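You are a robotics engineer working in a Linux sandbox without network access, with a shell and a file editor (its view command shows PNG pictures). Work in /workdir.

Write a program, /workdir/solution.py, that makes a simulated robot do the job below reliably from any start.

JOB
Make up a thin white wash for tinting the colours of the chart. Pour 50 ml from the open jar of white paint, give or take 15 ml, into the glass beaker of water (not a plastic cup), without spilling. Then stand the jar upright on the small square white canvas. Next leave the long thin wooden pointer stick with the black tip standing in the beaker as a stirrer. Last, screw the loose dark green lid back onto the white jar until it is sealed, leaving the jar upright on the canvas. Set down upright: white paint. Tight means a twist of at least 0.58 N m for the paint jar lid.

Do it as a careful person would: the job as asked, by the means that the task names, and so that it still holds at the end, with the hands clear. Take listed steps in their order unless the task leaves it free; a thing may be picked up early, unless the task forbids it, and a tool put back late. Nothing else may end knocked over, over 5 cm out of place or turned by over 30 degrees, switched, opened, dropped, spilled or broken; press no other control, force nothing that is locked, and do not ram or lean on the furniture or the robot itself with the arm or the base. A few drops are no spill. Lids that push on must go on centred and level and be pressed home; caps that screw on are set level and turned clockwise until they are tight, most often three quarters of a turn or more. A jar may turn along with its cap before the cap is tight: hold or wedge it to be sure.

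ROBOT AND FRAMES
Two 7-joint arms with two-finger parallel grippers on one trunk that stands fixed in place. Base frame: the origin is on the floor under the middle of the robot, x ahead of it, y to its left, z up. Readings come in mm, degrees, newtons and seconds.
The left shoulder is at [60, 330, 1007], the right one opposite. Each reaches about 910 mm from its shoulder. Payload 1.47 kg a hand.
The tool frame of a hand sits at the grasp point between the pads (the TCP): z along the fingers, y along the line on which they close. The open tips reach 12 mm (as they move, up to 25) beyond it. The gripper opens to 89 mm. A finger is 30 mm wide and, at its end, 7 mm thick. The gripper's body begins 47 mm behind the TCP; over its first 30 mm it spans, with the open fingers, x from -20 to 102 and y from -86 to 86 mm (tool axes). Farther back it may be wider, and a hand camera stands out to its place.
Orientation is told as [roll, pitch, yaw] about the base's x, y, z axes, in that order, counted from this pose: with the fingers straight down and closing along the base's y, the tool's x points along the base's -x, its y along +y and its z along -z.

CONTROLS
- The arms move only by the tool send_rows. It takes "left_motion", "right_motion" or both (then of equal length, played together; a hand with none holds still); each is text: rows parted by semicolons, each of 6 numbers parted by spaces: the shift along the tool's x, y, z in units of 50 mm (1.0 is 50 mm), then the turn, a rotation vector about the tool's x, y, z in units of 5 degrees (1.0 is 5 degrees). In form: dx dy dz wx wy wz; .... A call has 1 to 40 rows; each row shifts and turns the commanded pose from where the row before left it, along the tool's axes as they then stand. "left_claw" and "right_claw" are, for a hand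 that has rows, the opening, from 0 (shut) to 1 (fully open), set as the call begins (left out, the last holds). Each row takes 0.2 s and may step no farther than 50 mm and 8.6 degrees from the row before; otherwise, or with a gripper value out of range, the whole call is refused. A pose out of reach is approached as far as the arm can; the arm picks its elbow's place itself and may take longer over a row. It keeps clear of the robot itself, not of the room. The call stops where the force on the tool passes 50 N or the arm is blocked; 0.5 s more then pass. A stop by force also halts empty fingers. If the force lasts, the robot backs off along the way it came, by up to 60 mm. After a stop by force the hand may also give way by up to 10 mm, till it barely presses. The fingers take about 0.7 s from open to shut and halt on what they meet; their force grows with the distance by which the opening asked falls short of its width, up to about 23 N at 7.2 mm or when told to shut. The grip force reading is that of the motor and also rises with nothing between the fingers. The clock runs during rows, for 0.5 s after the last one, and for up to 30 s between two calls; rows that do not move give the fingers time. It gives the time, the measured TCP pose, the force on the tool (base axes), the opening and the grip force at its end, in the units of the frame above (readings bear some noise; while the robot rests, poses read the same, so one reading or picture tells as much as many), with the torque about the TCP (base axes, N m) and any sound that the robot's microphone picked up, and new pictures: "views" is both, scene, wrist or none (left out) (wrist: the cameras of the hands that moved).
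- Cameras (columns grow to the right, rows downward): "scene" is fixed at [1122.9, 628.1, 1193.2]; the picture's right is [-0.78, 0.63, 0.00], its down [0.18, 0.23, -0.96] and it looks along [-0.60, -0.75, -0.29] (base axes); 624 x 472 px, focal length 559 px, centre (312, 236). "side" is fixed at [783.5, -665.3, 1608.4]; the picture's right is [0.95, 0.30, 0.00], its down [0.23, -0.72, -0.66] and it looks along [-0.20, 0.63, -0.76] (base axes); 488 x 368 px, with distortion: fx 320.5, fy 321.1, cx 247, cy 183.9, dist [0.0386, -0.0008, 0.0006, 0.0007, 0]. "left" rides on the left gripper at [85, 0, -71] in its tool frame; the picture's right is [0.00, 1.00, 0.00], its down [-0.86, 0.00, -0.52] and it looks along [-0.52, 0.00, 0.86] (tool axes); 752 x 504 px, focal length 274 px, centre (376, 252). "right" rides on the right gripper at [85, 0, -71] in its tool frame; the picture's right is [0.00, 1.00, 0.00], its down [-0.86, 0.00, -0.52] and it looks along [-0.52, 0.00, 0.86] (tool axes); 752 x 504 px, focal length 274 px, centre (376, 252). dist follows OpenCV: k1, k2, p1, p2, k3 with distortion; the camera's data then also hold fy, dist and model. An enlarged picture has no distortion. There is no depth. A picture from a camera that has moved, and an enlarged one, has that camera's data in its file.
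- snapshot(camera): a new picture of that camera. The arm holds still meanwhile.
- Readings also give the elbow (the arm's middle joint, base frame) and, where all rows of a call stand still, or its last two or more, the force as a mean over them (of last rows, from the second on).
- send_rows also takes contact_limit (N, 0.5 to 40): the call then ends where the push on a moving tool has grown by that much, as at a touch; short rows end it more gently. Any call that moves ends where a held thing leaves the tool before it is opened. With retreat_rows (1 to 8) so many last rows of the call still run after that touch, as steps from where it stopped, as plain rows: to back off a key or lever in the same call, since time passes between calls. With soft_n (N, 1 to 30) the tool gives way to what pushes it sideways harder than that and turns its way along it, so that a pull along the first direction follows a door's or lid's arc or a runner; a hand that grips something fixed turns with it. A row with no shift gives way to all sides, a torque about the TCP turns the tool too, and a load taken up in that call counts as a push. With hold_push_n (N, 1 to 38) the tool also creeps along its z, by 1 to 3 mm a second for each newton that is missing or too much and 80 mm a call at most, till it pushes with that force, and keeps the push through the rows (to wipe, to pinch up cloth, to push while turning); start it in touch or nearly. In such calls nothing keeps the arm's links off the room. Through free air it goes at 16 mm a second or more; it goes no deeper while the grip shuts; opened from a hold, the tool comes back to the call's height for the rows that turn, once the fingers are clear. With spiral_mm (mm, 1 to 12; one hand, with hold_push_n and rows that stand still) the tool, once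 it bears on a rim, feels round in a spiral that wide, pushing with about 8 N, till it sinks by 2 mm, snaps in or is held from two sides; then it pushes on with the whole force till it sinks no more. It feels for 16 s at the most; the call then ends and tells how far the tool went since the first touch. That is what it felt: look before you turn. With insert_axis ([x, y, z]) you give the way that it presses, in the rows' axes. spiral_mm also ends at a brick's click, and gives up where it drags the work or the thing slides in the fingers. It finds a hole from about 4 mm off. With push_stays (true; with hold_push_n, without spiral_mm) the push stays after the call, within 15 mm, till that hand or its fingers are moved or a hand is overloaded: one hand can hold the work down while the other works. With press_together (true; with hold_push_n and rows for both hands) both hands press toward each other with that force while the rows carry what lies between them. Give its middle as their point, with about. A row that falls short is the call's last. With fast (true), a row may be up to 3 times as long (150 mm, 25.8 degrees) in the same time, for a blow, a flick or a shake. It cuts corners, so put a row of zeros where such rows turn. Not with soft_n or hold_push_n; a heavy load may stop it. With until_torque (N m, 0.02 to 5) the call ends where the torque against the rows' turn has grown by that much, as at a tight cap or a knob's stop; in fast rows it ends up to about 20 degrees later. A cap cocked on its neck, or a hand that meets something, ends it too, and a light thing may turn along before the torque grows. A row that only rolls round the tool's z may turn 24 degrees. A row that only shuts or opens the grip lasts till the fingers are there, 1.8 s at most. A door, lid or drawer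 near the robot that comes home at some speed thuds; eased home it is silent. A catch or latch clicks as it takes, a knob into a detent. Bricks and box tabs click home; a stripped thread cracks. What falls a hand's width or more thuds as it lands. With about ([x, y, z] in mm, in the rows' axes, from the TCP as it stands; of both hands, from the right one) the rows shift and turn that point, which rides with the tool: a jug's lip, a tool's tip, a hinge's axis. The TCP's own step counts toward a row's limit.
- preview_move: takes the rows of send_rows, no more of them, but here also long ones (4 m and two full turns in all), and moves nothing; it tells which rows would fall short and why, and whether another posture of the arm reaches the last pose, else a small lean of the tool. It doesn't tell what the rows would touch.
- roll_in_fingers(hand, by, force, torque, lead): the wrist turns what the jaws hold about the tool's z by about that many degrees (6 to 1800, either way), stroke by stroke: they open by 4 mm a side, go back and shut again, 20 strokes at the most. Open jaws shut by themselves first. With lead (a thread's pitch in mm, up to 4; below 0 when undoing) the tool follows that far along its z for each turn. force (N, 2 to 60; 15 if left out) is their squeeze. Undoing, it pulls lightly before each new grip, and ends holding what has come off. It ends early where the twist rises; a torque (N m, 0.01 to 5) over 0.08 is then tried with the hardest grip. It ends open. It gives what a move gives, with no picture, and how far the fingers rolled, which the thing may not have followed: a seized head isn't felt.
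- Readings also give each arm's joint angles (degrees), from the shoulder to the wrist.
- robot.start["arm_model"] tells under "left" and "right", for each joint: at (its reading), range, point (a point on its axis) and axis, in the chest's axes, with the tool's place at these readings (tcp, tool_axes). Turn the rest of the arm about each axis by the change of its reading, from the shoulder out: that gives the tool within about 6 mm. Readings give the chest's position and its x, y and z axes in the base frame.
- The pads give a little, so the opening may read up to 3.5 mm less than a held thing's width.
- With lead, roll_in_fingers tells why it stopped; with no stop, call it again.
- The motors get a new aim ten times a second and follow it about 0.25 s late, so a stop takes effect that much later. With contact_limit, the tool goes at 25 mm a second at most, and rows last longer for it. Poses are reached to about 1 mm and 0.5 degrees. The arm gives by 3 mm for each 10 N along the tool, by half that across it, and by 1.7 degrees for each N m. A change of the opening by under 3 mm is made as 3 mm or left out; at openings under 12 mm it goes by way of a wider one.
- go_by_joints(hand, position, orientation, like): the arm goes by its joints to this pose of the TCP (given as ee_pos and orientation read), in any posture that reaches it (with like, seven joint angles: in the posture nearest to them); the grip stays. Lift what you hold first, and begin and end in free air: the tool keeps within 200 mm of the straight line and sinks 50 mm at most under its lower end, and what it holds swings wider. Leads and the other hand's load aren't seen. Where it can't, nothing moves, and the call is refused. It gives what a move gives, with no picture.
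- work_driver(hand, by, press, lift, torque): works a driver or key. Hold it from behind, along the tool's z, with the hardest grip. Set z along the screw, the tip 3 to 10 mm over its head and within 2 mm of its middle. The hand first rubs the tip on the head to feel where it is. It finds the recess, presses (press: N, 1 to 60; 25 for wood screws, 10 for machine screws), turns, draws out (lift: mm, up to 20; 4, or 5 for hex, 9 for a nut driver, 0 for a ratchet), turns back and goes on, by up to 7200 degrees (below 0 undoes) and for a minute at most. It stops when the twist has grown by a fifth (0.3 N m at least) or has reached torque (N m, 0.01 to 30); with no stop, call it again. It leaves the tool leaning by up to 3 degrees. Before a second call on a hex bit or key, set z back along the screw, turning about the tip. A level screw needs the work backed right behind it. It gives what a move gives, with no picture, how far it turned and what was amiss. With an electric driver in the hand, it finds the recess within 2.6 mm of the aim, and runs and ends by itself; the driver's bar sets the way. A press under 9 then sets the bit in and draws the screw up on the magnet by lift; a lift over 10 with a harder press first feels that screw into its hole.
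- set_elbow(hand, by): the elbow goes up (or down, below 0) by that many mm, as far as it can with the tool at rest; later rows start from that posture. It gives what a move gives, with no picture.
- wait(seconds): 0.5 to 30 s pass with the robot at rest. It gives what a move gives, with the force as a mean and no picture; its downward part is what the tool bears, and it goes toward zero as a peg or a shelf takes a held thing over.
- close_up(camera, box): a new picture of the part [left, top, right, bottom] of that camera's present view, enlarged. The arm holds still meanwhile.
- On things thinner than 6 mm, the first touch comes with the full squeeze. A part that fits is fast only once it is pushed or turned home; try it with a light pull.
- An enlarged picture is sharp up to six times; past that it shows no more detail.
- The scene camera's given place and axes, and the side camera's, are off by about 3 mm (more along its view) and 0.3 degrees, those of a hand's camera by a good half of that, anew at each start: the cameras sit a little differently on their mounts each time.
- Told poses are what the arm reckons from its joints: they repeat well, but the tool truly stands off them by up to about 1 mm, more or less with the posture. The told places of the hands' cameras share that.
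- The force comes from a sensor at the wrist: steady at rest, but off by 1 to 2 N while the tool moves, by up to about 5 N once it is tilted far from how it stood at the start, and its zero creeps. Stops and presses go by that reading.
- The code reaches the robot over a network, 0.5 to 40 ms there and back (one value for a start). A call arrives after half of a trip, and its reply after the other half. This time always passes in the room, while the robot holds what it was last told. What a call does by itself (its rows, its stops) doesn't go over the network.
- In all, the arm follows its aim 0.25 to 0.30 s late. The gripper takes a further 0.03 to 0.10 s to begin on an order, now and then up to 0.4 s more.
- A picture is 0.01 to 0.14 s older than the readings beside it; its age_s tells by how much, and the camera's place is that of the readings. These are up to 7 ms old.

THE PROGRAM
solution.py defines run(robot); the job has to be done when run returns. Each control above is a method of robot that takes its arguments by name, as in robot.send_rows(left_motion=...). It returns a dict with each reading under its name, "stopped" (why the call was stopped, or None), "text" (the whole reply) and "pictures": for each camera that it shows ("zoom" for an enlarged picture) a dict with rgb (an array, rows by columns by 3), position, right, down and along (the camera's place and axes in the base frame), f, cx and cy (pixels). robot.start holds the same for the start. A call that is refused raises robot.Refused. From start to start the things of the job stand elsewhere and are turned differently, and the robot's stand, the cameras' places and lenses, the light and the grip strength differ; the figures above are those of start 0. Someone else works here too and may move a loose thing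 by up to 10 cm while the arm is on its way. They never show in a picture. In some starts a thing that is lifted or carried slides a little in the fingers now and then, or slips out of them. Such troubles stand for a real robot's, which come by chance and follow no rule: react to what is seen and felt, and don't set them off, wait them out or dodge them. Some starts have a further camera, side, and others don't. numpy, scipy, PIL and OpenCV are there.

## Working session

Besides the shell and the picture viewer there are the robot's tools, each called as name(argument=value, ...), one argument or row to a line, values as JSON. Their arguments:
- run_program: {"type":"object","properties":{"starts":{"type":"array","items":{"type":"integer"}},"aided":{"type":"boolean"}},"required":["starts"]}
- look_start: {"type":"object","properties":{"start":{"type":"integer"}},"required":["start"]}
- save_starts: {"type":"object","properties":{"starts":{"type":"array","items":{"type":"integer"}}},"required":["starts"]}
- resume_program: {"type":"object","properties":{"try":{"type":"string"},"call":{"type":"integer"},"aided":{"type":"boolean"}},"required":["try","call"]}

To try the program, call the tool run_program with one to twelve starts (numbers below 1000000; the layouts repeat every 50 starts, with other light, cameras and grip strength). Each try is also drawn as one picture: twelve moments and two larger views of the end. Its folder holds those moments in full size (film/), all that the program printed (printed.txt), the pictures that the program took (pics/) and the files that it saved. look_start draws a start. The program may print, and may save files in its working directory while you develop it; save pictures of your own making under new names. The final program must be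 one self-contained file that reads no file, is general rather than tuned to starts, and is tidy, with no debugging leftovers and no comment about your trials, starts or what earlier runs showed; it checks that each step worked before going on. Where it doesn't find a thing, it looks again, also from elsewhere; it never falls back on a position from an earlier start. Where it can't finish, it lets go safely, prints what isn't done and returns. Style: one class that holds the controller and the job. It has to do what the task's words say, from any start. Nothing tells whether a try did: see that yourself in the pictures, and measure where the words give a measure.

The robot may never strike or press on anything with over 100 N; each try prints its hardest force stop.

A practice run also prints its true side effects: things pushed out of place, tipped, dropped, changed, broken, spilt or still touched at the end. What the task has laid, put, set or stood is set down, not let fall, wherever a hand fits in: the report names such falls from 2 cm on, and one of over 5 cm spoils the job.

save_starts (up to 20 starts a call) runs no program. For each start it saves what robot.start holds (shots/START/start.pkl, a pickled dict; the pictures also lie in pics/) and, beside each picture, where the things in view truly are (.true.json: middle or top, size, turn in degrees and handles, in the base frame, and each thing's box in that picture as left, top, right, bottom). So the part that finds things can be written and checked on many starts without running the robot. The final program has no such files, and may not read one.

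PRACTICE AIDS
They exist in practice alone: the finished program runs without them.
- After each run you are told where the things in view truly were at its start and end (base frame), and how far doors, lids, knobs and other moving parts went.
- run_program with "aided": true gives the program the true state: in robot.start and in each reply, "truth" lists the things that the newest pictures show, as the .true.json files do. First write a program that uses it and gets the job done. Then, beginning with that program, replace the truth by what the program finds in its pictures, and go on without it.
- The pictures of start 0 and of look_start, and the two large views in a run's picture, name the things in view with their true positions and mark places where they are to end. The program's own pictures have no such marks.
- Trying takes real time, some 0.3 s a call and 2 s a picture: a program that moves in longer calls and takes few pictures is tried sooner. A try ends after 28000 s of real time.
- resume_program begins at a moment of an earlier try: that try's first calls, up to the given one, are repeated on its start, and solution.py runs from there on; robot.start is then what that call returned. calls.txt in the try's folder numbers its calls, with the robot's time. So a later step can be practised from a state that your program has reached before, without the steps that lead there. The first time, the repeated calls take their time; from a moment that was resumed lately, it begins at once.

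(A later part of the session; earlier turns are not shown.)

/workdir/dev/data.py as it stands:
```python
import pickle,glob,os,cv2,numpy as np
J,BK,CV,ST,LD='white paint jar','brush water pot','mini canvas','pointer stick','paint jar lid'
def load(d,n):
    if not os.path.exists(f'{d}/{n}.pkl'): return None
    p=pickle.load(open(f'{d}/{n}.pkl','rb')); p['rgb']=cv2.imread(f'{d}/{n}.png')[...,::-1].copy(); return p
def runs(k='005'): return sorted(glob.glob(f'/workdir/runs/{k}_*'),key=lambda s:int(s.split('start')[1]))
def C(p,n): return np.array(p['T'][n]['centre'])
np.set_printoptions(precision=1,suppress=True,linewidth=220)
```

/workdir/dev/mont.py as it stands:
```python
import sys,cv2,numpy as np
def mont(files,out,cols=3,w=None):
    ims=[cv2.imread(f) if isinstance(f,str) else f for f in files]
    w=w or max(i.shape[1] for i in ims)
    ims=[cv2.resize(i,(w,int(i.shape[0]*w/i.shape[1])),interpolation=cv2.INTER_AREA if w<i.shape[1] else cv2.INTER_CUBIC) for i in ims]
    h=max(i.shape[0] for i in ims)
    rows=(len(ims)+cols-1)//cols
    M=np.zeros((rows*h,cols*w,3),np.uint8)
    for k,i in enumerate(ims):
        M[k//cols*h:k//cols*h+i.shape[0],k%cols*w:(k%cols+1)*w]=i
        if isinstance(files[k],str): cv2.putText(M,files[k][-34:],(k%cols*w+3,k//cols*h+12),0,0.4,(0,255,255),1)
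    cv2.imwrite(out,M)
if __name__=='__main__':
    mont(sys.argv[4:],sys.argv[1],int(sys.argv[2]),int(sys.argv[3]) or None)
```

```bash
cd /workdir; cat dev/job.py
```

```text
# --------------------------------------------------------------------- job

OTHER = {"left": "right", "right": "left"}
LOOKOUTS = {"left": [(470, 250, 1080), (540, 90, 1080)],
            "right": [(450, -330, 1080), (540, -150, 1080)]}
SIDE_POSTS = {"left": ((680, 110, 1070), facing(-70, 42)), "right": ((450, -520, 1080), facing(30, 42))}
STIRRER_POSTS = {"left": ((540, 250, 1080), facing(0, 30)), "right": ((620, -120, 1080), facing(55, 45))}
TABLE_HALVES = {"left": (700, 240), "right": (640, -190)}
FINDERS = {"jar": (find_jar, 0.45), "beaker": (find_beaker, 0.33),  # finder, least score
           "canvas": (find_canvas, 0.45), "canvas under the jar": (fit_canvas, 0.3),
           "stick": (find_stick, 0.66), "lid": (find_lid, 0.36)}
MID_HEIGHTS = {"jar": 75, "beaker": 50}

DOSE, DOSE_TOLERANCE = 50.0, 15.0
SEALED_TORQUE, AIMED_TORQUE = 0.58, 0.76
JAR_DIP, JAR_GRIP_HEIGHT = 24.0, 58.0
HELD_JAR_AXES = facing(0, JAR_DIP).T
HELD_MOUTH = HELD_JAR_AXES @ [8, 0, JAR_HEIGHT - JAR_GRIP_HEIGHT]
TILTS = 0, 20, 30, 40, 50, 60, 70, 80, 90
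LIP_OVER_RIM = 160, 145, 115, 95, 76, 58, 38, 25, 22
STICK_GRIP = 170.0  # from the black tip
HELD_TIP = np.array([-STICK_GRIP, 0, 22])
GRIPPER_FOOTPRINT = (-35, -65), (102, 65)  # corners, in the tool frame
FINGERTIP_CORNER = np.array([-15.0, 0, 24])
JAR_REACH = {"right": 680, "left": 920}  # to turn the lid from above, to hold from the side
LEVEL_REACH = 886
CLEAR_HEIGHT = 950.0
TURNING_ROOM = 150.0  # from the jar, for a hand that points down
FREE_SPOT = np.array([570.0, 90, TABLE])  # with room all round for the stick
MEETING = np.array([560.0, 0, 1030])  # where one hand passes the lid to the other
CLOSED_HEIGHT = JAR_HEIGHT + 4
TRIES = 5


class WhiteWash:
    """Controls the two arms and does the job. A step that goes wrong raises RuntimeError."""

    def __init__(self, robot):
        self.robot = robot
        self.readings = dict(robot.start)
        self.chain = {hand: arm_chain(robot.start, hand) for hand in OTHER}
        self.shoulder = {hand: self.chain[hand]["points"][0] for hand in OTHER}
        self.aim = {hand: self.pose(hand) for hand in OTHER}
        self.camera = {hand: in_tool_frame(robot.start["pictures"][hand], *self.pose(hand))
                       for hand in OTHER}
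        self.trail = {hand: [] for hand in OTHER}  # the poses by which a held thing came
        self.mouth = HELD_MOUTH  # of the held jar, in the tool frame
        self.tilt = 0.0
        self.water = None
        self.poured = 0.0
        self.canvas_home = None  # where it lay, once it has been drawn nearer
        self.jar = self.jar_heading = None  # once it stands on the canvas
        self.lid_turn = self.lid_torque = 0.0

    # ---- motion

    def call(self, control, **arguments):
        reply = getattr(self.robot, control)(**arguments)
        self.readings.update(reply)
        return reply

    def pose(self, hand):
        angles = Rotation.from_euler("xyz", self.readings[hand + "_orientation"], degrees=True)
        return np.array(self.readings[hand + "_ee_pos"], float), angles.as_matrix() @ FINGERS_DOWN

    def width(self, hand):
        return self.readings[hand + "_gripper_width"]

    def miss(self, hand, place, axes):
        """How far the tool is from a pose, with a degree counted as 1.5 mm."""
        reached, tool = self.pose(hand)
        return max(np.linalg.norm(reached - place), 1.5 * angle_between(tool, axes))

    def follow(self, hand, poses, claw=None, rest=0, **options):
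        """Takes the tool through poses. True if the touch or twist asked for ended that early."""
        place, axes = self.aim[hand]
        rows = []
        for next_place, next_axes in poses:
            spin = Rotation.from_matrix(axes.T @ next_axes).as_rotvec(degrees=True)
            row = np.r_[axes.T @ (next_place - place) / 50, spin / 5]
            rows.append(" ".join(f"{value:.5f}" for value in row))
            place, axes = next_place, next_axes
        rows += ["0 0 0 0 0 0"] * rest
        if claw is not None:
            options[hand + "_claw"] = claw
        stopped = None
        while rows and not stopped:
            options[hand + "_motion"], rows = ";".join(rows[:40]), rows[40:]
            stopped = self.call("send_rows", **options)["stopped"]
        astray = stopped or self.miss(hand, place, axes) > 2.2
        self.aim[hand] = self.pose(hand) if astray else (place, axes)
        feeling = "contact_limit" in options or "until_torque" in options
        if stopped and (not feeling or "left the tool" in stopped):
            raise RuntimeError(stopped)
        return bool(stopped)

    def line(self, hand, place, axes, step, eased=False):
        """Poses on the straight way to a pose, at most step apart."""
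        start, tool = self.aim[hand]
        spin = Rotation.from_matrix(tool.T @ axes).as_rotvec()
        count = int(np.ceil(max(1, np.linalg.norm(place - start) / step, angle_between(tool, axes) / 6)))
        strides = [0.3, 0.7, *[1] * (count - 2), 0.7, 0.3] if eased and count > 1 else [1] * count
        return [(start + share * (place - start), tool @ Rotation.from_rotvec(share * spin).as_matrix())
                for share in np.cumsum(strides) / count]

    def move(self, hand, place, axes, step=35, **options):
        for _ in range(2):
            self.follow(hand, self.line(hand, place, axes, step, eased=True), **options)
            if self.miss(hand, place, axes) <= 2.2:
                return
        if self.miss(hand, place, axes) > 12:
            raise RuntimeError(f"the {hand} hand cannot reach {np.round(place)}")

    def lower(self, hand, place, axes, force=4.0):
        """Feels its way to a pose. True if something was touched on the way."""
        return self.follow(hand, self.line(hand, place, axes, 2.5), contact_limit=force)

    def travel(self, hand, place, axes):
        """Takes an empty hand to a pose in free air, into a posture that keeps the elbow up."""
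        place = np.array(place, float)
        if self.miss(hand, place, axes) < 2:
            return
        joints = inverse_kinematics(self.chain[hand], place, axes)
        posture = {} if joints is None else {"like": joints.tolist()}
        angles = Rotation.from_matrix(axes @ FINGERS_DOWN).as_euler("xyz", degrees=True)
        stopped = self.call("go_by_joints", hand=hand, position=place.tolist(),
                            orientation=angles.tolist(), **posture)["stopped"]
        self.aim[hand] = self.pose(hand) if stopped else (place, axes)
        if stopped:
            raise RuntimeError(stopped)

    def park(self, hand):
        self.travel(hand, LOOKOUTS[hand][0], facing(0, 45))

    def load(self, hand):
        return -self.call("wait", seconds=0.6)[hand + "_mean force"][2]

    # ---- holding

    def grasp(self, hand, thing, least, most):
        self.follow(hand, [], claw=0, rest=1)
        if not least <= self.width(hand) <= most:
            raise RuntimeError(f"the {hand} fingers did not close on the {thing}")

    def carry(self, hand, place, axes, step=25):
        width = self.width(hand)
        self.trail[hand].append(self.aim[hand])
        self.move(hand, place, axes, step)
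        if self.width(hand) < width - 4:
            raise RuntimeError(f"the {hand} hand's load has slipped")

    def swing(self, hand, heading):
        """Turns a hand that points down to a heading, the way round that its wrist allows."""
        place, axes = self.aim[hand]
        arm = heading_of(place - self.shoulder[hand])
        wrist = np.sign(self.shoulder[hand][1]) * self.readings[hand + "_joint angles"][6]
        start = wrist + wrap(heading_of(axes[:, 0]) - arm - wrist)
        for angle in np.linspace(start, wrap(heading - arm), 3)[1:]:
            self.carry(hand, place, facing(arm + angle, 90))

    def release(self, hand):
        self.follow(hand, [], claw=1, rest=1)
        self.trail[hand] = []

    def withdraw(self, hand):
        """Opens the hand and takes it back, up and to its lookout."""
        self.release(hand)
        place, axes = self.aim[hand]
        if place[2] < CLEAR_HEIGHT:
            back, away = place - 60 * axes[:, 2], place - 100 * axes[:, 2]
            for stop in (back, at_height(away, max(away[2], CLEAR_HEIGHT))):
                self.follow(hand, self.line(hand, stop, axes, 30, eased=True))
        self.park(hand)

    def put_back(self, hand):
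        """Returns what the hand still holds by the way that it came, and withdraws."""
        trail = self.trail[hand]
        if trail and self.width(hand) > 3:
            while len(trail) > 1:
                self.move(hand, *trail.pop(), step=25)
            place, axes = trail[0]
            self.lower(hand, place - 4 * Z, axes)
        self.withdraw(hand)

    def lay_down(self, hand, spot, heading):
        """Sets down at a new spot what the hand holds from above, and withdraws."""
        self.swing(hand, heading)
        self.trail[hand] = [(place, facing(heading, 90))
                            for place in (spot, spot + 24 * Z, at_height(spot, CLEAR_HEIGHT))]
        self.put_back(hand)

    # ---- looking

    def look(self, hand, middle=None, radius=None):
        """The hand's picture, enlarged on a ball about middle if one is given."""
        if middle is not None:
            camera, (place, axes) = self.camera[hand], self.pose(hand)
            local = axes.T @ (middle - place)
            half = radius * pixels_per_mm(camera, local)
            corners = np.clip(project(camera, local) + [[-half], [half]], 0, camera["rgb"].shape[1::-1])
            if 16 < np.ptp(corners, axis=0).min() < 440:
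                box = corners.astype(int).ravel().tolist()
                return dict(self.call("close_up", camera=hand, box=box)["pictures"]["zoom"])
        return dict(self.call("snapshot", camera=hand)["pictures"][hand])

    def sight(self, thing, hand, near, radius, reach):
        """The thing's place and yaw if the hand sees it within reach of near, else None."""
        finder, least = FINDERS[thing]
        middle = near + MID_HEIGHTS.get(thing, 0) * Z
        place, yaw, score = finder(self.look(hand, middle, radius), near, reach)
        return (place, yaw) if score >= least and apart(place, near) <= reach else None

    def search(self, thing, first_hand, height=TABLE):
        """Looks the table over for a thing, from two places with each free hand."""
        for hand in (first_hand, OTHER[first_hand]):
            if self.trail[hand]:
                continue
            area, rise = at_height(TABLE_HALVES[hand], height), MID_HEIGHTS.get(thing, 0)
            for lookout, reach in product(LOOKOUTS[hand], (200, 360)):
                self.travel(hand, lookout, facing(0, 45))
                picture = self.look(hand, area + rise * Z, reach + rise)
                seen = self.sight(thing, hand, FINDERS[thing][0](picture, area, reach)[0], 170, 70)
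                if seen:
                    break
            self.park(hand)
            if seen:
                return seen
        raise RuntimeError(f"the {thing} is nowhere to be seen")

    def confirm(self, thing, hand, near, radius):
        seen = self.sight(thing, hand, near, radius, 24)
        if not seen:
            raise RuntimeError(f"the {thing} is not where it should be")
        return seen

    # ---- the jar

    def jar_pose(self, foot, heading):
        axes = facing(heading, JAR_DIP)
        return foot + JAR_HEIGHT * Z - axes @ self.mouth, axes

    def jar_face(self, hand, foot, yaw):
        """The heading by which the hand comes most easily square to one of the jar's faces."""
        ahead = 0.7 * heading_of(foot - self.shoulder[hand])
        return ahead + wrap(yaw - ahead, 90)

    def reaches_jar(self, hand, foot, heading):
        """True if the hand gets there with a little to spare and its elbow above the shoulder."""
        farthest = self.jar_pose(foot + 8 * toward(heading) - 10 * Z, heading)
        joints = inverse_kinematics(self.chain[hand], *farthest)
        return joints is not None and joints[1] < 85

    def track_mouth(self, hand):
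        """Follows the jar as it slides in the fingers."""
        picture = in_tool_frame(self.look(hand), *self.pose(hand))
        mouth, score = fit_held_mouth(picture, HELD_MOUTH, HELD_JAR_AXES)
        if score < 0.34:
            raise RuntimeError("the jar does not stand straight between the fingers")
        if np.linalg.norm(mouth - self.mouth) > 3:
            self.mouth = mouth
        if np.linalg.norm(mouth - HELD_MOUTH) > 24:
            raise RuntimeError("the jar has slid too far down in the fingers")

    def lift_jar(self, hand, foot, yaw, height):
        """Lifts the jar by two of its faces, and returns its weight."""
        self.mouth = HELD_MOUTH
        place, axes = self.jar_pose(foot, self.jar_face(hand, foot, yaw))
        self.travel(hand, place - 100 * axes[:, 2] + 70 * Z, axes)
        foot, yaw = self.confirm("jar", hand, foot, 130)
        ahead = heading_of(axes[:, 2])
        heading = ahead + wrap(yaw - ahead, 90)
        place, axes = self.jar_pose(foot, heading)
        self.move(hand, place - 90 * axes[:, 2], axes)
        foot, _ = self.confirm("jar", hand, foot, 85)
        place, axes = self.jar_pose(foot, heading)
        self.move(hand, place - 65 * axes[:, 2], axes)
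        self.move(hand, place, axes, step=20)
        self.track_mouth(hand)
        tare = self.load(hand)
        self.grasp(hand, "jar", 69, 79)
        self.carry(hand, place + height * Z, axes, step=18)
        weight = self.load(hand) - tare
        self.track_mouth(hand)
        return weight

    def offer_jar(self, giver, foot, yaw):
        """Stands the jar anew, turned or drawn nearer just so far that both hands reach it."""
        for shift, new_yaw in product((0, 30, 60, 90), (0, -15, 15, -30, 30)):
            spot = foot + limited(at_height(MEETING, TABLE) - foot, shift)
            headings = {hand: self.jar_face(hand, spot, new_yaw) for hand in OTHER}
            if all(self.reaches_jar(hand, spot + 15 * X, headings[hand]) for hand in OTHER):
                break
        else:
            raise RuntimeError("there is no spot near the jar that both hands reach")
        self.lift_jar(giver, foot, yaw, 45)
        self.trail[giver] = [self.jar_pose(spot + height * Z, headings[giver]) for height in (0, 40)]
        self.put_back(giver)

    def take_jar(self, hand):
        """Finds and lifts the jar, and returns its weight."""
        foot, yaw = self.search("jar", "right")
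        if not self.reaches_jar(hand, foot, self.jar_face(hand, foot, yaw)):
            self.offer_jar(OTHER[hand], foot, yaw)
            foot, yaw = self.search("jar", "right")
        return self.lift_jar(hand, foot, yaw, 130)

    # ---- step 1: pour

    def pouring_pose(self, beaker, tilt):
        """The left tool's pose with the jar tipped to the right and its lip over the beaker."""
        heading = heading_of(beaker + 70 * Y - self.shoulder["left"]) - 6
< truncated lines 314-429 >
...         hand = "right"
            self.take_jar(hand)
        self.carry(hand, *self.jar_pose(foot + 120 * Z, heading))

        watcher = OTHER[hand]
        self.travel(watcher, *SIDE_POSTS[watcher])
        self.track_mouth(hand)
        seen = self.confirm("canvas", watcher, canvas, 130)
        self.move(hand, *self.jar_pose(foot + 22 * Z, heading), step=20)
        if canvas_support(self.look(watcher, canvas, 130), *seen) < 0.3 \
                or not self.lower(hand, *self.jar_pose(foot - 8 * Z, heading)):
            self.move(hand, *self.jar_pose(foot + 120 * Z, heading), step=20)
            raise RuntimeError("the canvas is not under the jar")
        self.withdraw(hand)
        self.park(watcher)
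        self.jar, self.jar_heading = self.confirm("jar", "right", foot, 130)[0], heading

    # ---- step 3: the stirrer

    def has_room(self, place, axes, beaker):
        """True if the left hand, pointing down, gets to this pose clear of the beaker and the jar."""
        offsets = (np.array([beaker, self.jar]) - place) @ axes[:, :2]
        gaps = np.linalg.norm(offsets - np.clip(offsets, *GRIPPER_FOOTPRINT), axis=1)
        farther = place + 12 * toward(heading_of(place - self.shoulder["left"]))
        return gaps.min() > 45 and inverse_kinematics(self.chain["left"], farther, axes) is not None

    def lift_stick(self, beaker):
        """Lifts the stick near its middle or else by an end. Returns how far from the tip."""
        def pose(height):
            place = middle + (STICK_LENGTH / 2 - grip) * toward(yaw)
            return at_height(place, TABLE + height), facing(heading_of(place - middle), 90)

        middle, yaw = self.search("stick", "left")
        for grip in (STICK_GRIP, 20, STICK_LENGTH - 20):
            if self.has_room(*pose(21), beaker):
                break
        else:
            raise RuntimeError("the hand cannot get at the stick")
        self.travel("left", *pose(140))
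        middle, yaw = self.confirm("stick", "left", middle, 250)
        self.move("left", *pose(100), claw=0.4)
        self.confirm("stick", "left", middle, 250)
        self.move("left", *pose(34))
        self.lower("left", *pose(21))
        self.move("left", *pose(self.aim["left"][0][2] - TABLE + 2.5))
        self.grasp("left", "stick", 4, 10)
        self.carry("left", *pose(CLEAR_HEIGHT - TABLE))
        return grip

    def take_stick(self, beaker):
        """Gets the stick into the left hand, laying it down anew if only an end could be had."""
        for _ in range(2):
            if self.lift_stick(beaker) == STICK_GRIP:
                return
            self.lay_down("left", FREE_SPOT + [0, 110, 24], 90)
        raise RuntimeError("there is no room to take the stick near its middle")

    def stirrer_stands(self, beaker):
        """Looks from two sides, since a stick that leans toward the camera hardly shows."""
        for hand, post in STIRRER_POSTS.items():
            self.travel(hand, *post)
            support = stirrer_support(self.look(hand, beaker + 130 * Z, 180), beaker)
            self.park(hand)
            if support > 0.6:
                return True
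        return False

    def add_stirrer(self):
        def pose(tip, height):
            return tip + height * Z - axes @ HELD_TIP, axes

        beaker, _ = self.search("beaker", "left")
        if self.stirrer_stands(beaker):
            return
        heading = heading_of(beaker - self.shoulder["left"]) + 25  # keeps the wrist off its stops
        axes = facing(heading, -5)  # the stick's weight then draws it into the fingers
        self.take_stick(beaker)
        self.swing("left", heading)
        self.carry("left", *pose(FREE_SPOT, 30))
        beaker, _ = self.confirm("beaker", "left", beaker, 110)
        for tip in (FREE_SPOT, beaker):
            self.carry("left", *pose(tip, 135))
        self.trail["left"].append(self.aim["left"])
        foot = beaker - 16 * toward(heading)
        if self.lower("left", *pose(foot, 55)) or not self.lower("left", *pose(foot, -12), force=2.5):
            raise RuntimeError("the stick did not get to the bottom of the beaker")

        grip = self.aim["left"][0] + 3 * Z - foot
        leans = [turn(toward(heading + 90), angle) for angle in range(2, 27, 2)]
        self.follow("left", [(foot + lean @ grip, lean @ axes) for lean in leans], contact_limit=4)
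        self.follow("left", [], claw=0.4, rest=3)
        self.withdraw("left")
        if not self.stirrer_stands(beaker):
            raise RuntimeError("the stick does not stand in the beaker")

    # ---- step 4: the lid

    def lift_lid(self):
        """Lifts the lid by its very middle. Returns the hand, and whether the lid is upside down."""
        lid, _ = self.search("lid", "right", TABLE + LID_HEIGHT)
        hand = "right" if lid[1] < 50 else "left"
        arm, away = heading_of(lid - self.shoulder[hand]), heading_of(lid - self.jar)
        swing = np.clip(wrap(away - arm), -155, 155)  # the gripper's narrow side is toward the jar
        axes, crosswise = facing(arm + swing, 90), facing(arm + swing - np.copysign(90, swing), 90)
        self.travel(hand, at_height(lid, CLEAR_HEIGHT), axes)
        lid, _ = self.confirm("lid", hand, lid, 110)
        overturned = lid_is_overturned(self.look(hand, lid, 70), lid)
        self.move(hand, lid + 24 * Z, axes)
        if self.lower(hand, lid + 1.5 * Z, axes):
            raise RuntimeError("the fingers did not get down round the lid")
        self.grasp(hand, "lid", 64, 72)
        if apart(lid, self.jar) < TURNING_ROOM:
            clear = at_height(self.jar + TURNING_ROOM * toward(away), lid[2])
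            for stop in (lid + 6 * Z, clear + 6 * Z, clear + 1.5 * Z):
                self.move(hand, stop, axes, step=15)
            lid = clear

        # The fingers centre the lid only along the line on which they close, so they close twice.
        self.release(hand)
        self.move(hand, lid + 1.5 * Z, crosswise)
        self.grasp(hand, "lid", 64, 72)
        self.carry(hand, at_height(lid, CLEAR_HEIGHT), crosswise, step=18)
        return hand, overturned

    def pass_lid(self, giver):
        """Hands the lid over, fingertips to fingertips, so that the other hand has its far side."""
        def pose(hand, gap, tilt):
            side = np.sign(self.shoulder[hand][1])
            return MEETING + side * gap * Y, turn(X, -side * tilt) @ facing(45, 90)

        taker = OTHER[giver]
        self.swing(giver, 45)
        self.carry(giver, *pose(giver, 12, 0))
        self.carry(giver, *pose(giver, 12, 90))
        self.travel(taker, *pose(taker, 190, 0))
        self.move(taker, *pose(taker, 90, 90))
        self.move(taker, *pose(taker, 12, 90), step=12)
        self.grasp(taker, "lid", 64, 72)
        self.release(giver)
        self.move(giver, *pose(giver, 90, 90))
        self.move(giver, *pose(giver, 190, 0))
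        self.park(giver)
        self.move(taker, *pose(taker, 12, 0))

    def take_lid(self):
        """Gets the lid into the right hand, top up, laying it down anew if need be."""
        for _ in range(3):
            hand, overturned = self.lift_lid()
            if hand == "right" and not overturned:
                return
            if overturned:
                self.pass_lid(hand)
                hand = OTHER[hand]
            self.lay_down(hand, at_height(MEETING, TABLE + LID_HEIGHT), 45)
        raise RuntimeError("the lid does not lie top up")

    def twist(self, angle, **options):
        """Turns the right hand clockwise about its own axis. True if the twist ended that."""
        place, axes = self.aim["right"]
        angles = np.linspace(0, angle, int(abs(angle) / 6) + 2)[1:]
        stopped = self.follow("right", [(place, turn(Z, -each) @ axes) for each in angles], **options)
        self.lid_turn += wrap(heading_of(axes[:, 0]) - heading_of(self.pose("right")[1][:, 0]))
        return stopped

    def start_lid(self):
        """Sets the lid on the jar's neck and turns it into the thread."""
        self.take_lid()
        heading = self.jar_heading + 120
        axes = facing(heading, 90)
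        self.swing("right", heading)
        self.carry("right", at_height(self.jar - 62 * toward(heading), CLEAR_HEIGHT), axes)

        # Lid and mouth are measured in one picture, so the camera's error drops out.
        picture, (place, _) = self.look("right"), self.pose("right")
        lid, lid_score = fit(partial(lid_support, picture), place - 5 * Z, (10, 6, 10), (2, 2, 2), 0.25)
        mouth, mouth_score = fit(partial(mouth_support, picture), self.jar + JAR_HEIGHT * Z,
                                 (16, 16, 8), (2, 2, 2), 0.25)
        if lid_score < 0.22 or mouth_score < 0.4:
            raise RuntimeError("the lid or the jar's mouth is not where it should be")
        seated = place + mouth + 5.5 * Z - lid
        self.carry("right", seated + 42 * Z, axes)
        for aim in (seated, *(seated + circle(1.7, 6))):
            self.move("right", aim + 23 * Z, axes, rest=1)
            if self.lower("right", aim - 10 * Z, axes, 6) and self.pose("right")[0][2] < aim[2] + 6:
                break
        else:
            raise RuntimeError("the lid did not go onto the neck")
        self.trail["right"] = []
        self.jar, self.lid_turn = at_height(self.pose("right")[0], CANVAS_TOP), 0.0
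        self.follow("right", [], rest=3, hold_push_n=10)
        self.twist(130, hold_push_n=10)
        self.release("right")
        self.move("right", at_height(self.jar, CLEAR_HEIGHT), self.aim["right"][1])

    def hold_jar(self):
        """Takes the jar's body between the level left fingers, with the tips if it is far."""
        way, axes = toward(self.jar_heading), facing(self.jar_heading, -2)
        short = max(18, apart(self.jar, self.shoulder["left"]) - LEVEL_REACH)
        place = self.jar - short * way + 60 * Z
        self.travel("left", place - 75 * way + 52 * Z, axes)
        self.move("left", place - 60 * way, axes)
        self.move("left", place, axes, step=12)
        self.grasp("left", "jar", 45, 86)

    def tighten_lid(self):
        """One stroke of the right hand while the left holds the jar. Returns the twist reached."""
        axes = facing(self.jar_heading + 70, 90)
        self.travel("right", at_height(self.jar, CLEAR_HEIGHT), axes)
        lid, _ = self.confirm("lid", "right", self.jar + CLOSED_HEIGHT * Z, 200)
        if apart(lid, self.jar) > 6:
            self.jar = at_height(lid, CANVAS_TOP)
        grip = self.jar + (CLOSED_HEIGHT + 2.5) * Z
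        self.move("right", grip + 22 * Z, axes)
        if self.lower("right", grip, axes):
            raise RuntimeError("the fingers did not get down round the lid")
        zero, last, torque = self.readings["right_torque"][2], 0.0, 0.0
        self.grasp("right", "lid", 64, 72)
        self.hold_jar()
        if self.twist(160, hold_push_n=6, until_torque=0.25):
            for _ in range(14):
                self.twist(2.5, rest=2)
                reading = self.readings["right_torque"][2] - zero
                torque, last = max(torque, min(last, reading)), reading  # a lone peak does not count
                if torque >= AIMED_TORQUE:
                    break
            self.twist(-2)
        self.release("left")
        self.release("right")
        self.withdraw("left")
        self.withdraw("right")
        return torque

    def close_jar(self):
        lid = self.sight("lid", "right", self.jar + CLOSED_HEIGHT * Z, 170, 60)
        if lid:
            self.jar = at_height(lid[0], CANVAS_TOP)
        else:
            self.jar, _ = self.search("jar", "right", CANVAS_TOP)
            self.start_lid()
        self.lid_torque = self.tighten_lid()
        if self.lid_torque < 1.1 * SEALED_TORQUE:
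            raise RuntimeError(f"the lid took a twist of only {self.lid_torque:.2f} N m")
        if self.lid_turn < 180:
            raise RuntimeError(f"the lid jammed after only {self.lid_turn:.0f} degrees")
        self.confirm("lid", "right", self.jar + CLOSED_HEIGHT * Z, 170)

    # ---- tidying up

    def push_canvas(self, canvas):
        """Pushes the canvas home by its edge, or by a corner that nests between the fingertips."""
        heading = heading_of(self.canvas_home - canvas)
        way, axes = toward(heading), facing(heading, 30)
        start = at_height(canvas - 88 * way, TABLE + 27)
        end = at_height(self.canvas_home - 70 * way, TABLE + 27)
        self.travel("right", start - 50 * way + 150 * Z, axes)
        self.move("right", start + 22 * Z, axes, claw=0.8)
        if self.lower("right", start, axes) or self.lower("right", end, axes, force=15):
            raise RuntimeError("something is in the way of the canvas")
        self.move("right", end - 25 * axes[:, 2], axes)
        self.withdraw("right")

    def return_canvas(self):
        for _ in range(3):
            lid, _ = self.search("lid", "right", CANVAS_TOP + CLOSED_HEIGHT)
            canvas, _ = self.confirm("canvas under the jar", "right", at_height(lid, CANVAS_TOP), 130)
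            if self.canvas_home is None or apart(canvas, self.canvas_home) < 36:
                return
            self.push_canvas(canvas)
        raise RuntimeError("the canvas does not go back to its place")

    # ---- the whole job

    def succeeds(self, action):
        try:
            action()
        except (RuntimeError, self.robot.Refused) as trouble:
            print(f"{action.__name__}: {trouble}")
            return False
        return True

    def clear_hands(self):
        """Sets down whatever is held and parks both arms, the empty one first."""
        for hand in sorted(OTHER, key=lambda hand: len(self.trail[hand])):
            self.put_back(hand)

    def attempt(self, step):
        for _ in range(TRIES):
            if self.succeeds(step):
                return True
            if not any(self.succeeds(self.clear_hands) for _ in range(3)):
                break
        return False

    def run(self):
        steps = {"bring the arms over the table": self.clear_hands,
                 "pour the paint into the beaker": self.pour_paint,
                 "stand the jar on the canvas": self.stand_jar,
                 "stand the stick in the beaker": self.add_stirrer,
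                 "screw the lid on": self.close_jar,
                 "leave the canvas, with the jar on it, in its place": self.return_canvas}
        for done, step in enumerate(steps.values()):
            if not self.attempt(step):
                print("Not done:", "; ".join(list(steps)[done:]))
                return
        if self.poured > DOSE + DOSE_TOLERANCE:
            print(f"Not done as asked: about {self.poured:.0f} ml of paint went into the beaker.")
        else:
            print(f"Done: about {self.poured:.0f} ml poured, the stirrer stands, and the lid took "
                  f"{self.lid_torque:.2f} N m after {self.lid_turn:.0f} degrees.")


def run(robot):
    WhiteWash(robot).run()
```

```bash
cd /workdir; sed -n 310,432p dev/job.py
```

```text
    def pouring_pose(self, beaker, tilt):
        """The left tool's pose with the jar tipped to the right and its lip over the beaker."""
        heading = heading_of(beaker + 70 * Y - self.shoulder["left"]) - 6
        way = toward(heading - 80)
        axes = turn(np.cross(Z, way), tilt) @ facing(heading, JAR_DIP)
        lip = self.mouth + NECK_RADIUS * HELD_JAR_AXES @ toward(-80)
        height = BEAKER_HEIGHT + np.interp(tilt, TILTS, LIP_OVER_RIM)
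        return beaker + height * Z - 8 * way - axes @ lip, axes

    def tip_jar(self, beaker, tilt, pace, rest=0):
        tilts = np.linspace(self.tilt, tilt, int(abs(tilt - self.tilt) / pace) + 2)[1:]
        self.tilt = tilt
        self.follow("left", [self.pouring_pose(beaker, each) for each in tilts], rest=rest)

    def watch_beaker(self, beaker):
        """Brings the right camera low beside the beaker, and returns the beaker's place."""
        shoulder = self.shoulder["right"]
        heading = heading_of(beaker - shoulder)
        post = shoulder + min(800, apart(beaker, shoulder) - 230) * toward(heading)
        self.travel("right", at_height(post, 980), facing(heading, 25))
        seen, _ = self.confirm("beaker", "right", beaker, 120)
        self.move("right", at_height(post, 835), facing(heading, 20))
        return seen if apart(seen, beaker) > 10 else (seen + beaker) / 2

    def view_beaker(self, beaker):
        picture = self.look("right", beaker + 63 * Z, 72)
        if find_beaker(picture, beaker, 12)[2] < FINDERS["beaker"][1]:
            raise RuntimeError("the beaker is no longer under the jar")
        return picture

    def dose(self, beaker, weight):
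        """Tips the jar little by little till the level in the beaker has risen by the dose."""
        dry_tilt = np.clip(70 - 11 * (weight - 2.1), 45, 68)
        self.tip_jar(beaker, dry_tilt - 4, 5)
        self.tip_jar(beaker, dry_tilt, 1.5)
        before = self.view_beaker(beaker)
        rim = fit_rim(before, beaker)
        if self.water is None:
            self.water = read_level(before, None, rim, 28, 52)

        def measure(at_least):
            low = self.water + max(at_least, 0) / ML_PER_MM - 1
            level = read_level(self.view_beaker(beaker), before, rim, low, self.water + 24)
            return (level - self.water) * ML_PER_MM

        while self.poured < DOSE - 7 and self.tilt < min(dry_tilt + 14, 100):
            self.track_mouth("left")
            self.tip_jar(beaker, self.tilt + np.clip((DOSE - 3 - self.poured) / 14, 0.3, 1.99), 1, rest=1)
            earlier, self.poured = self.poured, measure(self.poured)
            if self.poured < earlier + 2 or self.poured < 5:
                dry_tilt += 2
        self.tip_jar(beaker, self.tilt - 12, 4, rest=3)
        self.track_mouth("left")
        self.tip_jar(beaker, 0, 6, rest=8)
        self.poured = measure(0)

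    def pour_paint(self):
        if self.poured < DOSE - 10:
            beaker, _ = self.search("beaker", "left")
            weight = self.take_jar("left")
            place, axes = self.pouring_pose(beaker, 0)
            self.carry("left", place + [-60, 50, 0], axes)
            beaker = self.watch_beaker(beaker)
            self.track_mouth("left")
            self.carry("left", *self.pouring_pose(beaker, 0))
            self.track_mouth("left")
            self.move("left", *self.pouring_pose(beaker, 0))
            self.view_beaker(beaker)
            try:
                self.dose(beaker, weight)
            finally:
                if self.tilt:
                    self.tip_jar(beaker, 0, 5)
            self.withdraw("right")
        if self.poured < DOSE - 10:
            raise RuntimeError(f"only {self.poured:.0f} ml of paint are in the beaker")

    # ---- step 2: the jar onto the canvas

    def shortfall(self, place):
        """The shift that brings a jar at this place within reach of both hands."""
        shift = np.zeros(3)
        for hand, reach in JAR_REACH.items():
            out = at_height(place + shift - self.shoulder[hand], 0)
            shift += limited(out, reach) - out
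        return shift

    def draw_canvas(self, canvas):
        """Slides the canvas under the right fingertips till both hands reach it."""
        shift, arm = self.shortfall(canvas), heading_of(canvas - self.shoulder["right"])
        way, axes = shift / np.linalg.norm(shift), facing(arm, 55)
        self.travel("right", canvas - 60 * toward(arm) + 150 * Z, axes)
        canvas, _ = self.confirm("canvas", "right", canvas, 120)
        touch = canvas + 15 * way - axes @ FINGERTIP_CORNER
        self.move("right", touch + 12 * Z, axes, claw=0.45)
        if not self.lower("right", touch - 8 * Z, axes):
            raise RuntimeError("the fingers did not meet the canvas")
        if self.canvas_home is None:
            self.canvas_home = canvas
        end = self.aim["right"][0] + shift + 12 * way
        self.follow("right", self.line("right", end, axes, 5),
                    hold_push_n=4, insert_axis=(axes.T @ -Z).tolist())
        self.move("right", end + 30 * Z, axes)
        self.withdraw("right")

    def stand_jar(self):
        for _ in range(3):
            canvas, _ = self.search("canvas", "right", CANVAS_TOP)
            foot = canvas + self.shortfall(canvas)
            if apart(foot, canvas) <= 14:
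                break
            self.draw_canvas(canvas)
        else:
            raise RuntimeError("the canvas does not come within reach")
        heading = heading_of(foot - self.shoulder["left"]) + 9  # as the left hand will hold it
        hand = "left"
        if not (self.trail[hand] and self.reaches_jar(hand, foot, heading)):
            self.put_back(hand)
            hand = "right"
            self.take_jar(hand)
        self.carry(hand, *self.jar_pose(foot + 120 * Z, heading))
```

```bash
cd /workdir; python3 dev/mont.py v/a.png 2 700 runs/028_start213/pics/281_zoom.png runs/028_start213/pics/317_zoom.png; ls runs/028_start213 runs/028_start213/film
```

```text
runs/028_start213:
calls.txt
film
film.png
pics
printed.txt
solution.py

runs/028_start213/film:
00_0s.png
01_22s.png
02_46s.png
03_72s.png
04_96s.png
05_125s.png
06_170s.png
07_227s.png
08_289s.png
09_364s.png
10_451s.png
11_532s.png
```

View /workdir/v/a.png

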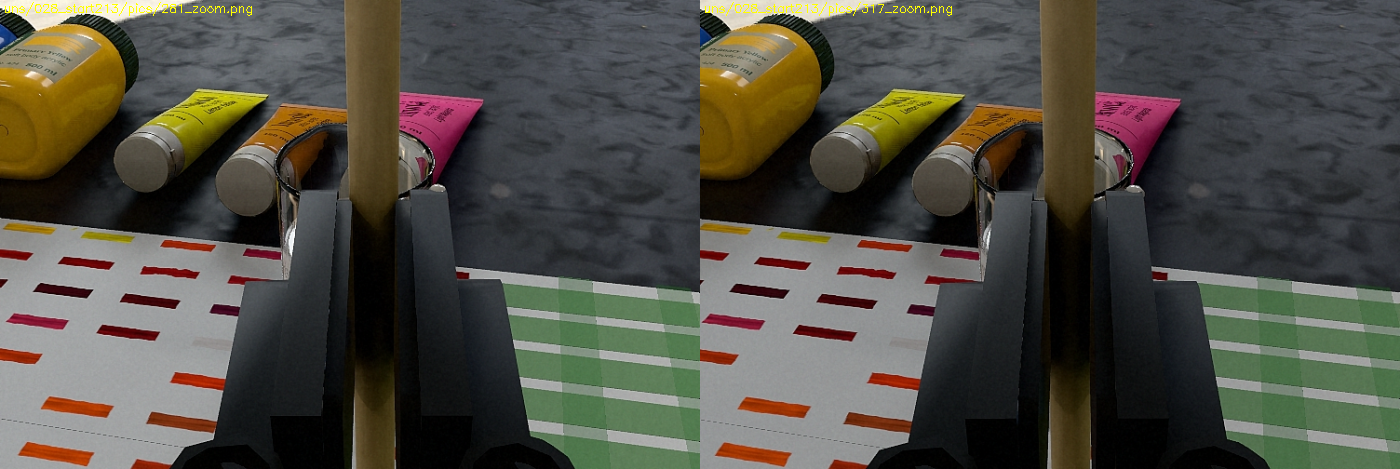

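```bash
cd /workdir; cat dev/chk.py; cat dev/truth.py; cat dev/mk.sh; cat dev/dbg.py; sed -n 60,125p runs/028_start213/calls.txt | cut -c1-170
```

```text
import sys,json; sys.path[:0]=['dev','.']
from data import *; from solution import *
def pic(f):
    p=json.load(open(f[:-4]+'.json')); p={k:(np.array(v,float) if isinstance(v,list) else v) for k,v in p.items()}; p['rgb']=cv2.imread(f)[...,::-1].copy(); return p
def pics(d): return sorted(glob.glob(d+'/pics/*.png'))
import json,glob,pickle,sys
def truth(s):
    T={}
    for f in glob.glob(f'/workdir/shots/{s}/pics/*.true.json'):
        for t in json.load(open(f))['things']:
            if 'tape' in t['name']: continue
            T[t['name']]=t
    return T
if __name__=='__main__':
  import os
  for s in sorted(map(int,os.listdir('/workdir/shots'))):
    d=pickle.load(open(f'/workdir/shots/{s}/start.pkl','rb'))
    print(s,d['left_ee_pos'],d['right_ee_pos'],d['chest position'],list(d['pictures']),d['pictures']['scene']['position'],d['pictures']['left']['f'],d['pictures']['left']['rgb'].shape)
    for n,t in sorted(truth(s).items()): print('    ',n,t['centre'],t['size'],t['yaw'],t['foot_top_z'])
#!/bin/bash
cd /workdir/dev; cat geo.py vis.py job.py "$@" > ../solution.py; cd ..; python3 -c "import solution" && wc -l solution.py


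import pickle as _pk, time as _tm, traceback as _tb, sys as _sys
_F=[None]
def _r(x):
    if isinstance(x,np.ndarray): return np.round(x,1).tolist() if x.ndim<2 else 'h%.0f/d%.0f'%(heading_of(np.cross(Z,x[:,1])),np.degrees(np.arcsin(np.clip(-x[2,2],-1,1))))
    if isinstance(x,(float,np.floating)): return round(float(x),2)
    if isinstance(x,tuple): return tuple(_r(v) for v in x)
    if isinstance(x,dict): return x.get('id','{}')
    return x
def _log(*a):
    w=_F[0]; print('%d %.1f'%(w.n,w.readings['t']),*[_r(x) for x in a],file=w.f,flush=True)
def _traced(f):
    def g(*a,**k):
        t=_tm.process_time(); r=f(*a,**k); _log('  SEE',f.__name__,tuple(a[:3]),'->',r,'%.1fs'%(_tm.process_time()-t)); return r
    return g
for _n in 'fit_canvas find_jar find_beaker find_canvas find_stick find_lid fit_held_mouth fit_rim read_level canvas_support stirrer_support lid_is_overturned'.split(): globals()[_n]=_traced(globals()[_n])
FINDERS={k:(globals()[v[0].__name__],)+v[1:] for k,v in FINDERS.items()}
_fit=fit
def fit(score,*a,**k):
    r=_fit(score,*a,**k)
    if _sys._getframe(1).f_code.co_name=='start_lid': _log('  SEE fit',score.func.__name__,r[0]-a[0],r[1])
    return r
class Dbg(WhiteWash):
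    def __init__(s,robot):
        s.f=open('log.txt','w'); s.n=0; s.T={}; _F[0]=s; super().__init__(robot)
    def call(s,control,**a):
        s.n+=1; fr=_sys._getframe(1); names=[]
        while fr:
            if fr.f_code.co_name in WhiteWash.__dict__ and fr.f_code.co_name not in('run','attempt','succeeds','follow','look'): names.append(fr.f_code.co_name)
            fr=fr.f_back
        rep=super().call(control,**a)
        h=a.get('hand') or ('left' if 'left_motion' in a else 'right' if 'right_motion' in a else None)
        if h:
            p,R=s.pose(h); _log('<'.join(names[:3]),h[0].upper(),p,R,'j',np.round(rep[h+'_joint angles']).astype(int),'F',rep[h+'_wrist_force'],rep[h+'_torque'],'w',rep[h+'_gripper_width'])
        ex=[l[:150] for l in rep['text'].split('\n') if not l.startswith(('left_','right_','chest','t:','taken','left joints','right joints')) and 'it has an f' not in l]
        if ex: _log('  TEXT',ex)
        for x in rep.get('truth',[]):
            n=x['name']
            if 'tape' not in n and not(n=='paint jar lid' and x['centre'][0]>850) and 'pictures' in rep and rep['pictures']:
                v=(x.get('centre'),x.get('yaw'),x.get('tilt'))
                if s.T.get(n)!=v: _log('  TRUTH',n,*v)
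                s.T[n]=v
        return rep
    def look(s,hand,*a):
        p=super().look(hand,*a); p['id']='#%d'%s.n
        cv2.imwrite('im%03d.png'%s.n,p['rgb'][...,::-1]); _pk.dump({**{k:v for k,v in p.items() if k!='rgb'},'pose':s.pose(hand),'args':a},open('im%03d.pkl'%s.n,'wb'))
        return p
    def succeeds(s,action):
        _log('STEP',action.__name__,'state',repr({k:_r(getattr(s,k)) for k in('water','poured','canvas_home','jar','jar_heading','lid_turn')}))
        def logged():
            try: action()
            except Exception as e: _log('TROUBLE',repr(e),_tb.format_exc().count('File')); raise
        logged.__name__=action.__name__
        return super().succeeds(logged)
_MODEL={'arm_model': {'left': {'at': [63.1, -23.16, -23.14, 109.53, -8.92, 91.92, -138.73], 'range': [[-175.0, 175.0], [-116.0, 118.0], [-175.0, 175.0], [-3.0, 181.0], [-175.0, 175.0], [-95.0, 178.0], [-175.0, 175.0]], 'point': [[60.0, 330.0, 0.0], [60.0, 330.0, 0.0], [7.9, 432.8, 269.4], [46.3, 402.5, 288.4], [309.3, 187.1, 376.4], [309.3, 187.1, 376.4], [366.4, 136.9, 279.4]], 'axis': [[0.0, 0.0, -1.0], [0.8918, 0.4524, 0.0], [0.1779, -0.3508, -0.9194], [0.6566, 0.7382, -0.1546], [-0.7503, 0.6603, -0.0335], [0.6606, 0.7507, 0.0004], [-0.0003, -0.0002, 1.0]], 'slides': [False, False, False, False, False, False, False], 'tcp': [366.4, 136.9, 129.6], 'tool_axes': [[-1.0, 0.0013, -0.0003], [0.0013, 1.0, 0.0002], [0.0003, 0.0002, -1.0]]}, 'right': {'at': [56.98, -23.59, -19.05, 106.52, -7.54, 95.91, -141.36], 'range': [[-175.0, 175.0], [-116.0, 118.0], [-175.0, 175.0], [-3.0, 181.0], [-175.0, 175.0], [-95.0, 178.0], [-175.0, 175.0]], 'point': [[60.0, -330.0, 0.0], [60.0, -330.0, 0.0], [-3.9, -428.3, 268.5], [35.3, -399.5, 288.4], [301.6, -199.6, 399.8], [301.6, -199.6, 399.8], [360.9,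 -152.2, 302.7]], 'axis': [[0.0, 0.0, 1.0], [-0.8385, 0.5449, 0.0], [-0.2181, -0.3356, 0.9164], [-0.6296, 0.7659, 0.1306], [0.7769, 0.6213, 0.1021], [-0.6245, 0.781, 0.0002], [-0.0007, -0.0004, -1.0]], 'slides': [False, False, False, False, False, False, False], 'tcp': [360.7, -152.2, 152.9], 'tool_axes': [[-1.0, -0.0002, 0.0007], [-0.0002, 1.0, -0.0004], [-0.0007, -0.0004, -1.0]]}}, 'chest axes': [[1.0, -0.0002, 0.0], [0.0002, 1.0, 0.0], [0.0, 0.0, 1.0]], 'chest position': [-0.0, 0.1, 1006.9]}
class _Proxy:
    def __init__(s,r):
        s._r=r; st=dict(r.start); st.update(_MODEL); st['pictures']={}
        for h in OTHER:
            rep=r.snapshot(camera=h); st['pictures'][h]=rep['pictures'][h]
            st.update({k:v for k,v in rep.items() if k.startswith(('left_','right_'))})
        s.start=st
    def __getattr__(s,n): return getattr(s._r,n)
def plan(w): w.run()
def run(robot):
    t=_tm.time(); w=Dbg(_Proxy(robot) if robot.start['t']>1 else robot)
    try: plan(w)
    except Exception: _log('EXC',_tb.format_exc()); print('EXC')
    _log('END real',_tm.time()-t,'turn',w.lid_turn)
60 56.8 s snapshot
61 58.0 s send_rows
62 58.0 s close_up
63 60.2 s send_rows
64 60.3 s snapshot
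65 65.2 s send_rows
66 65.3 s close_up
67 66.4 s send_rows
68 67.7 s send_rows
69 69.5 s send_rows
70 71.9 s go_by_joints
71 71.9 s close_up
72 72.2 s close_up
73 74.3 s go_by_joints
74 74.3 s close_up
75 76.2 s send_rows
76 78.3 s send_rows
77 82.4 s send_rows
78 83.3 s send_rows
79 84.1 s send_rows
80 85.2 s send_rows
81 86.8 s send_rows
82 88.4 s send_rows
83 90.1 s go_by_joints
84 90.1 s close_up
85 90.3 s close_up
86 92.2 s send_rows
87 96.0 s send_rows
88 104.6 s send_rows
89 108.0 s send_rows
90 109.0 s send_rows
91 110.6 s send_rows
92 112.4 s send_rows
93 115.3 s go_by_joints
94 115.4 s close_up
95 116.0 s close_up
96 118.7 s go_by_joints
97 118.8 s close_up
98 120.7 s send_rows
99 120.8 s close_up
100 122.0 s send_rows
101 123.8 s send_rows
102 123.8 s snapshot
103 125.2 s wait
104 126.7 s send_rows
105 129.2 s send_rows
106 130.3 s wait
107 130.4 s snapshot
108 133.6 s send_rows
109 136.6 s go_by_joints
110 136.6 s snapshot
111 136.9 s close_up
112 139.0 s send_rows
113 139.0 s close_up
114 142.0 s send_rows
115 142.9 s send_rows
116 144.3 s send_rows
117 146.1 s send_rows
118 148.7 s go_by_joints
119 151.7 s go_by_joints
120 151.7 s close_up
121 152.1 s close_up
122 152.3 s close_up
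123 155.6 s go_by_joints
124 155.6 s close_up
125 158.8 s go_by_joints
```

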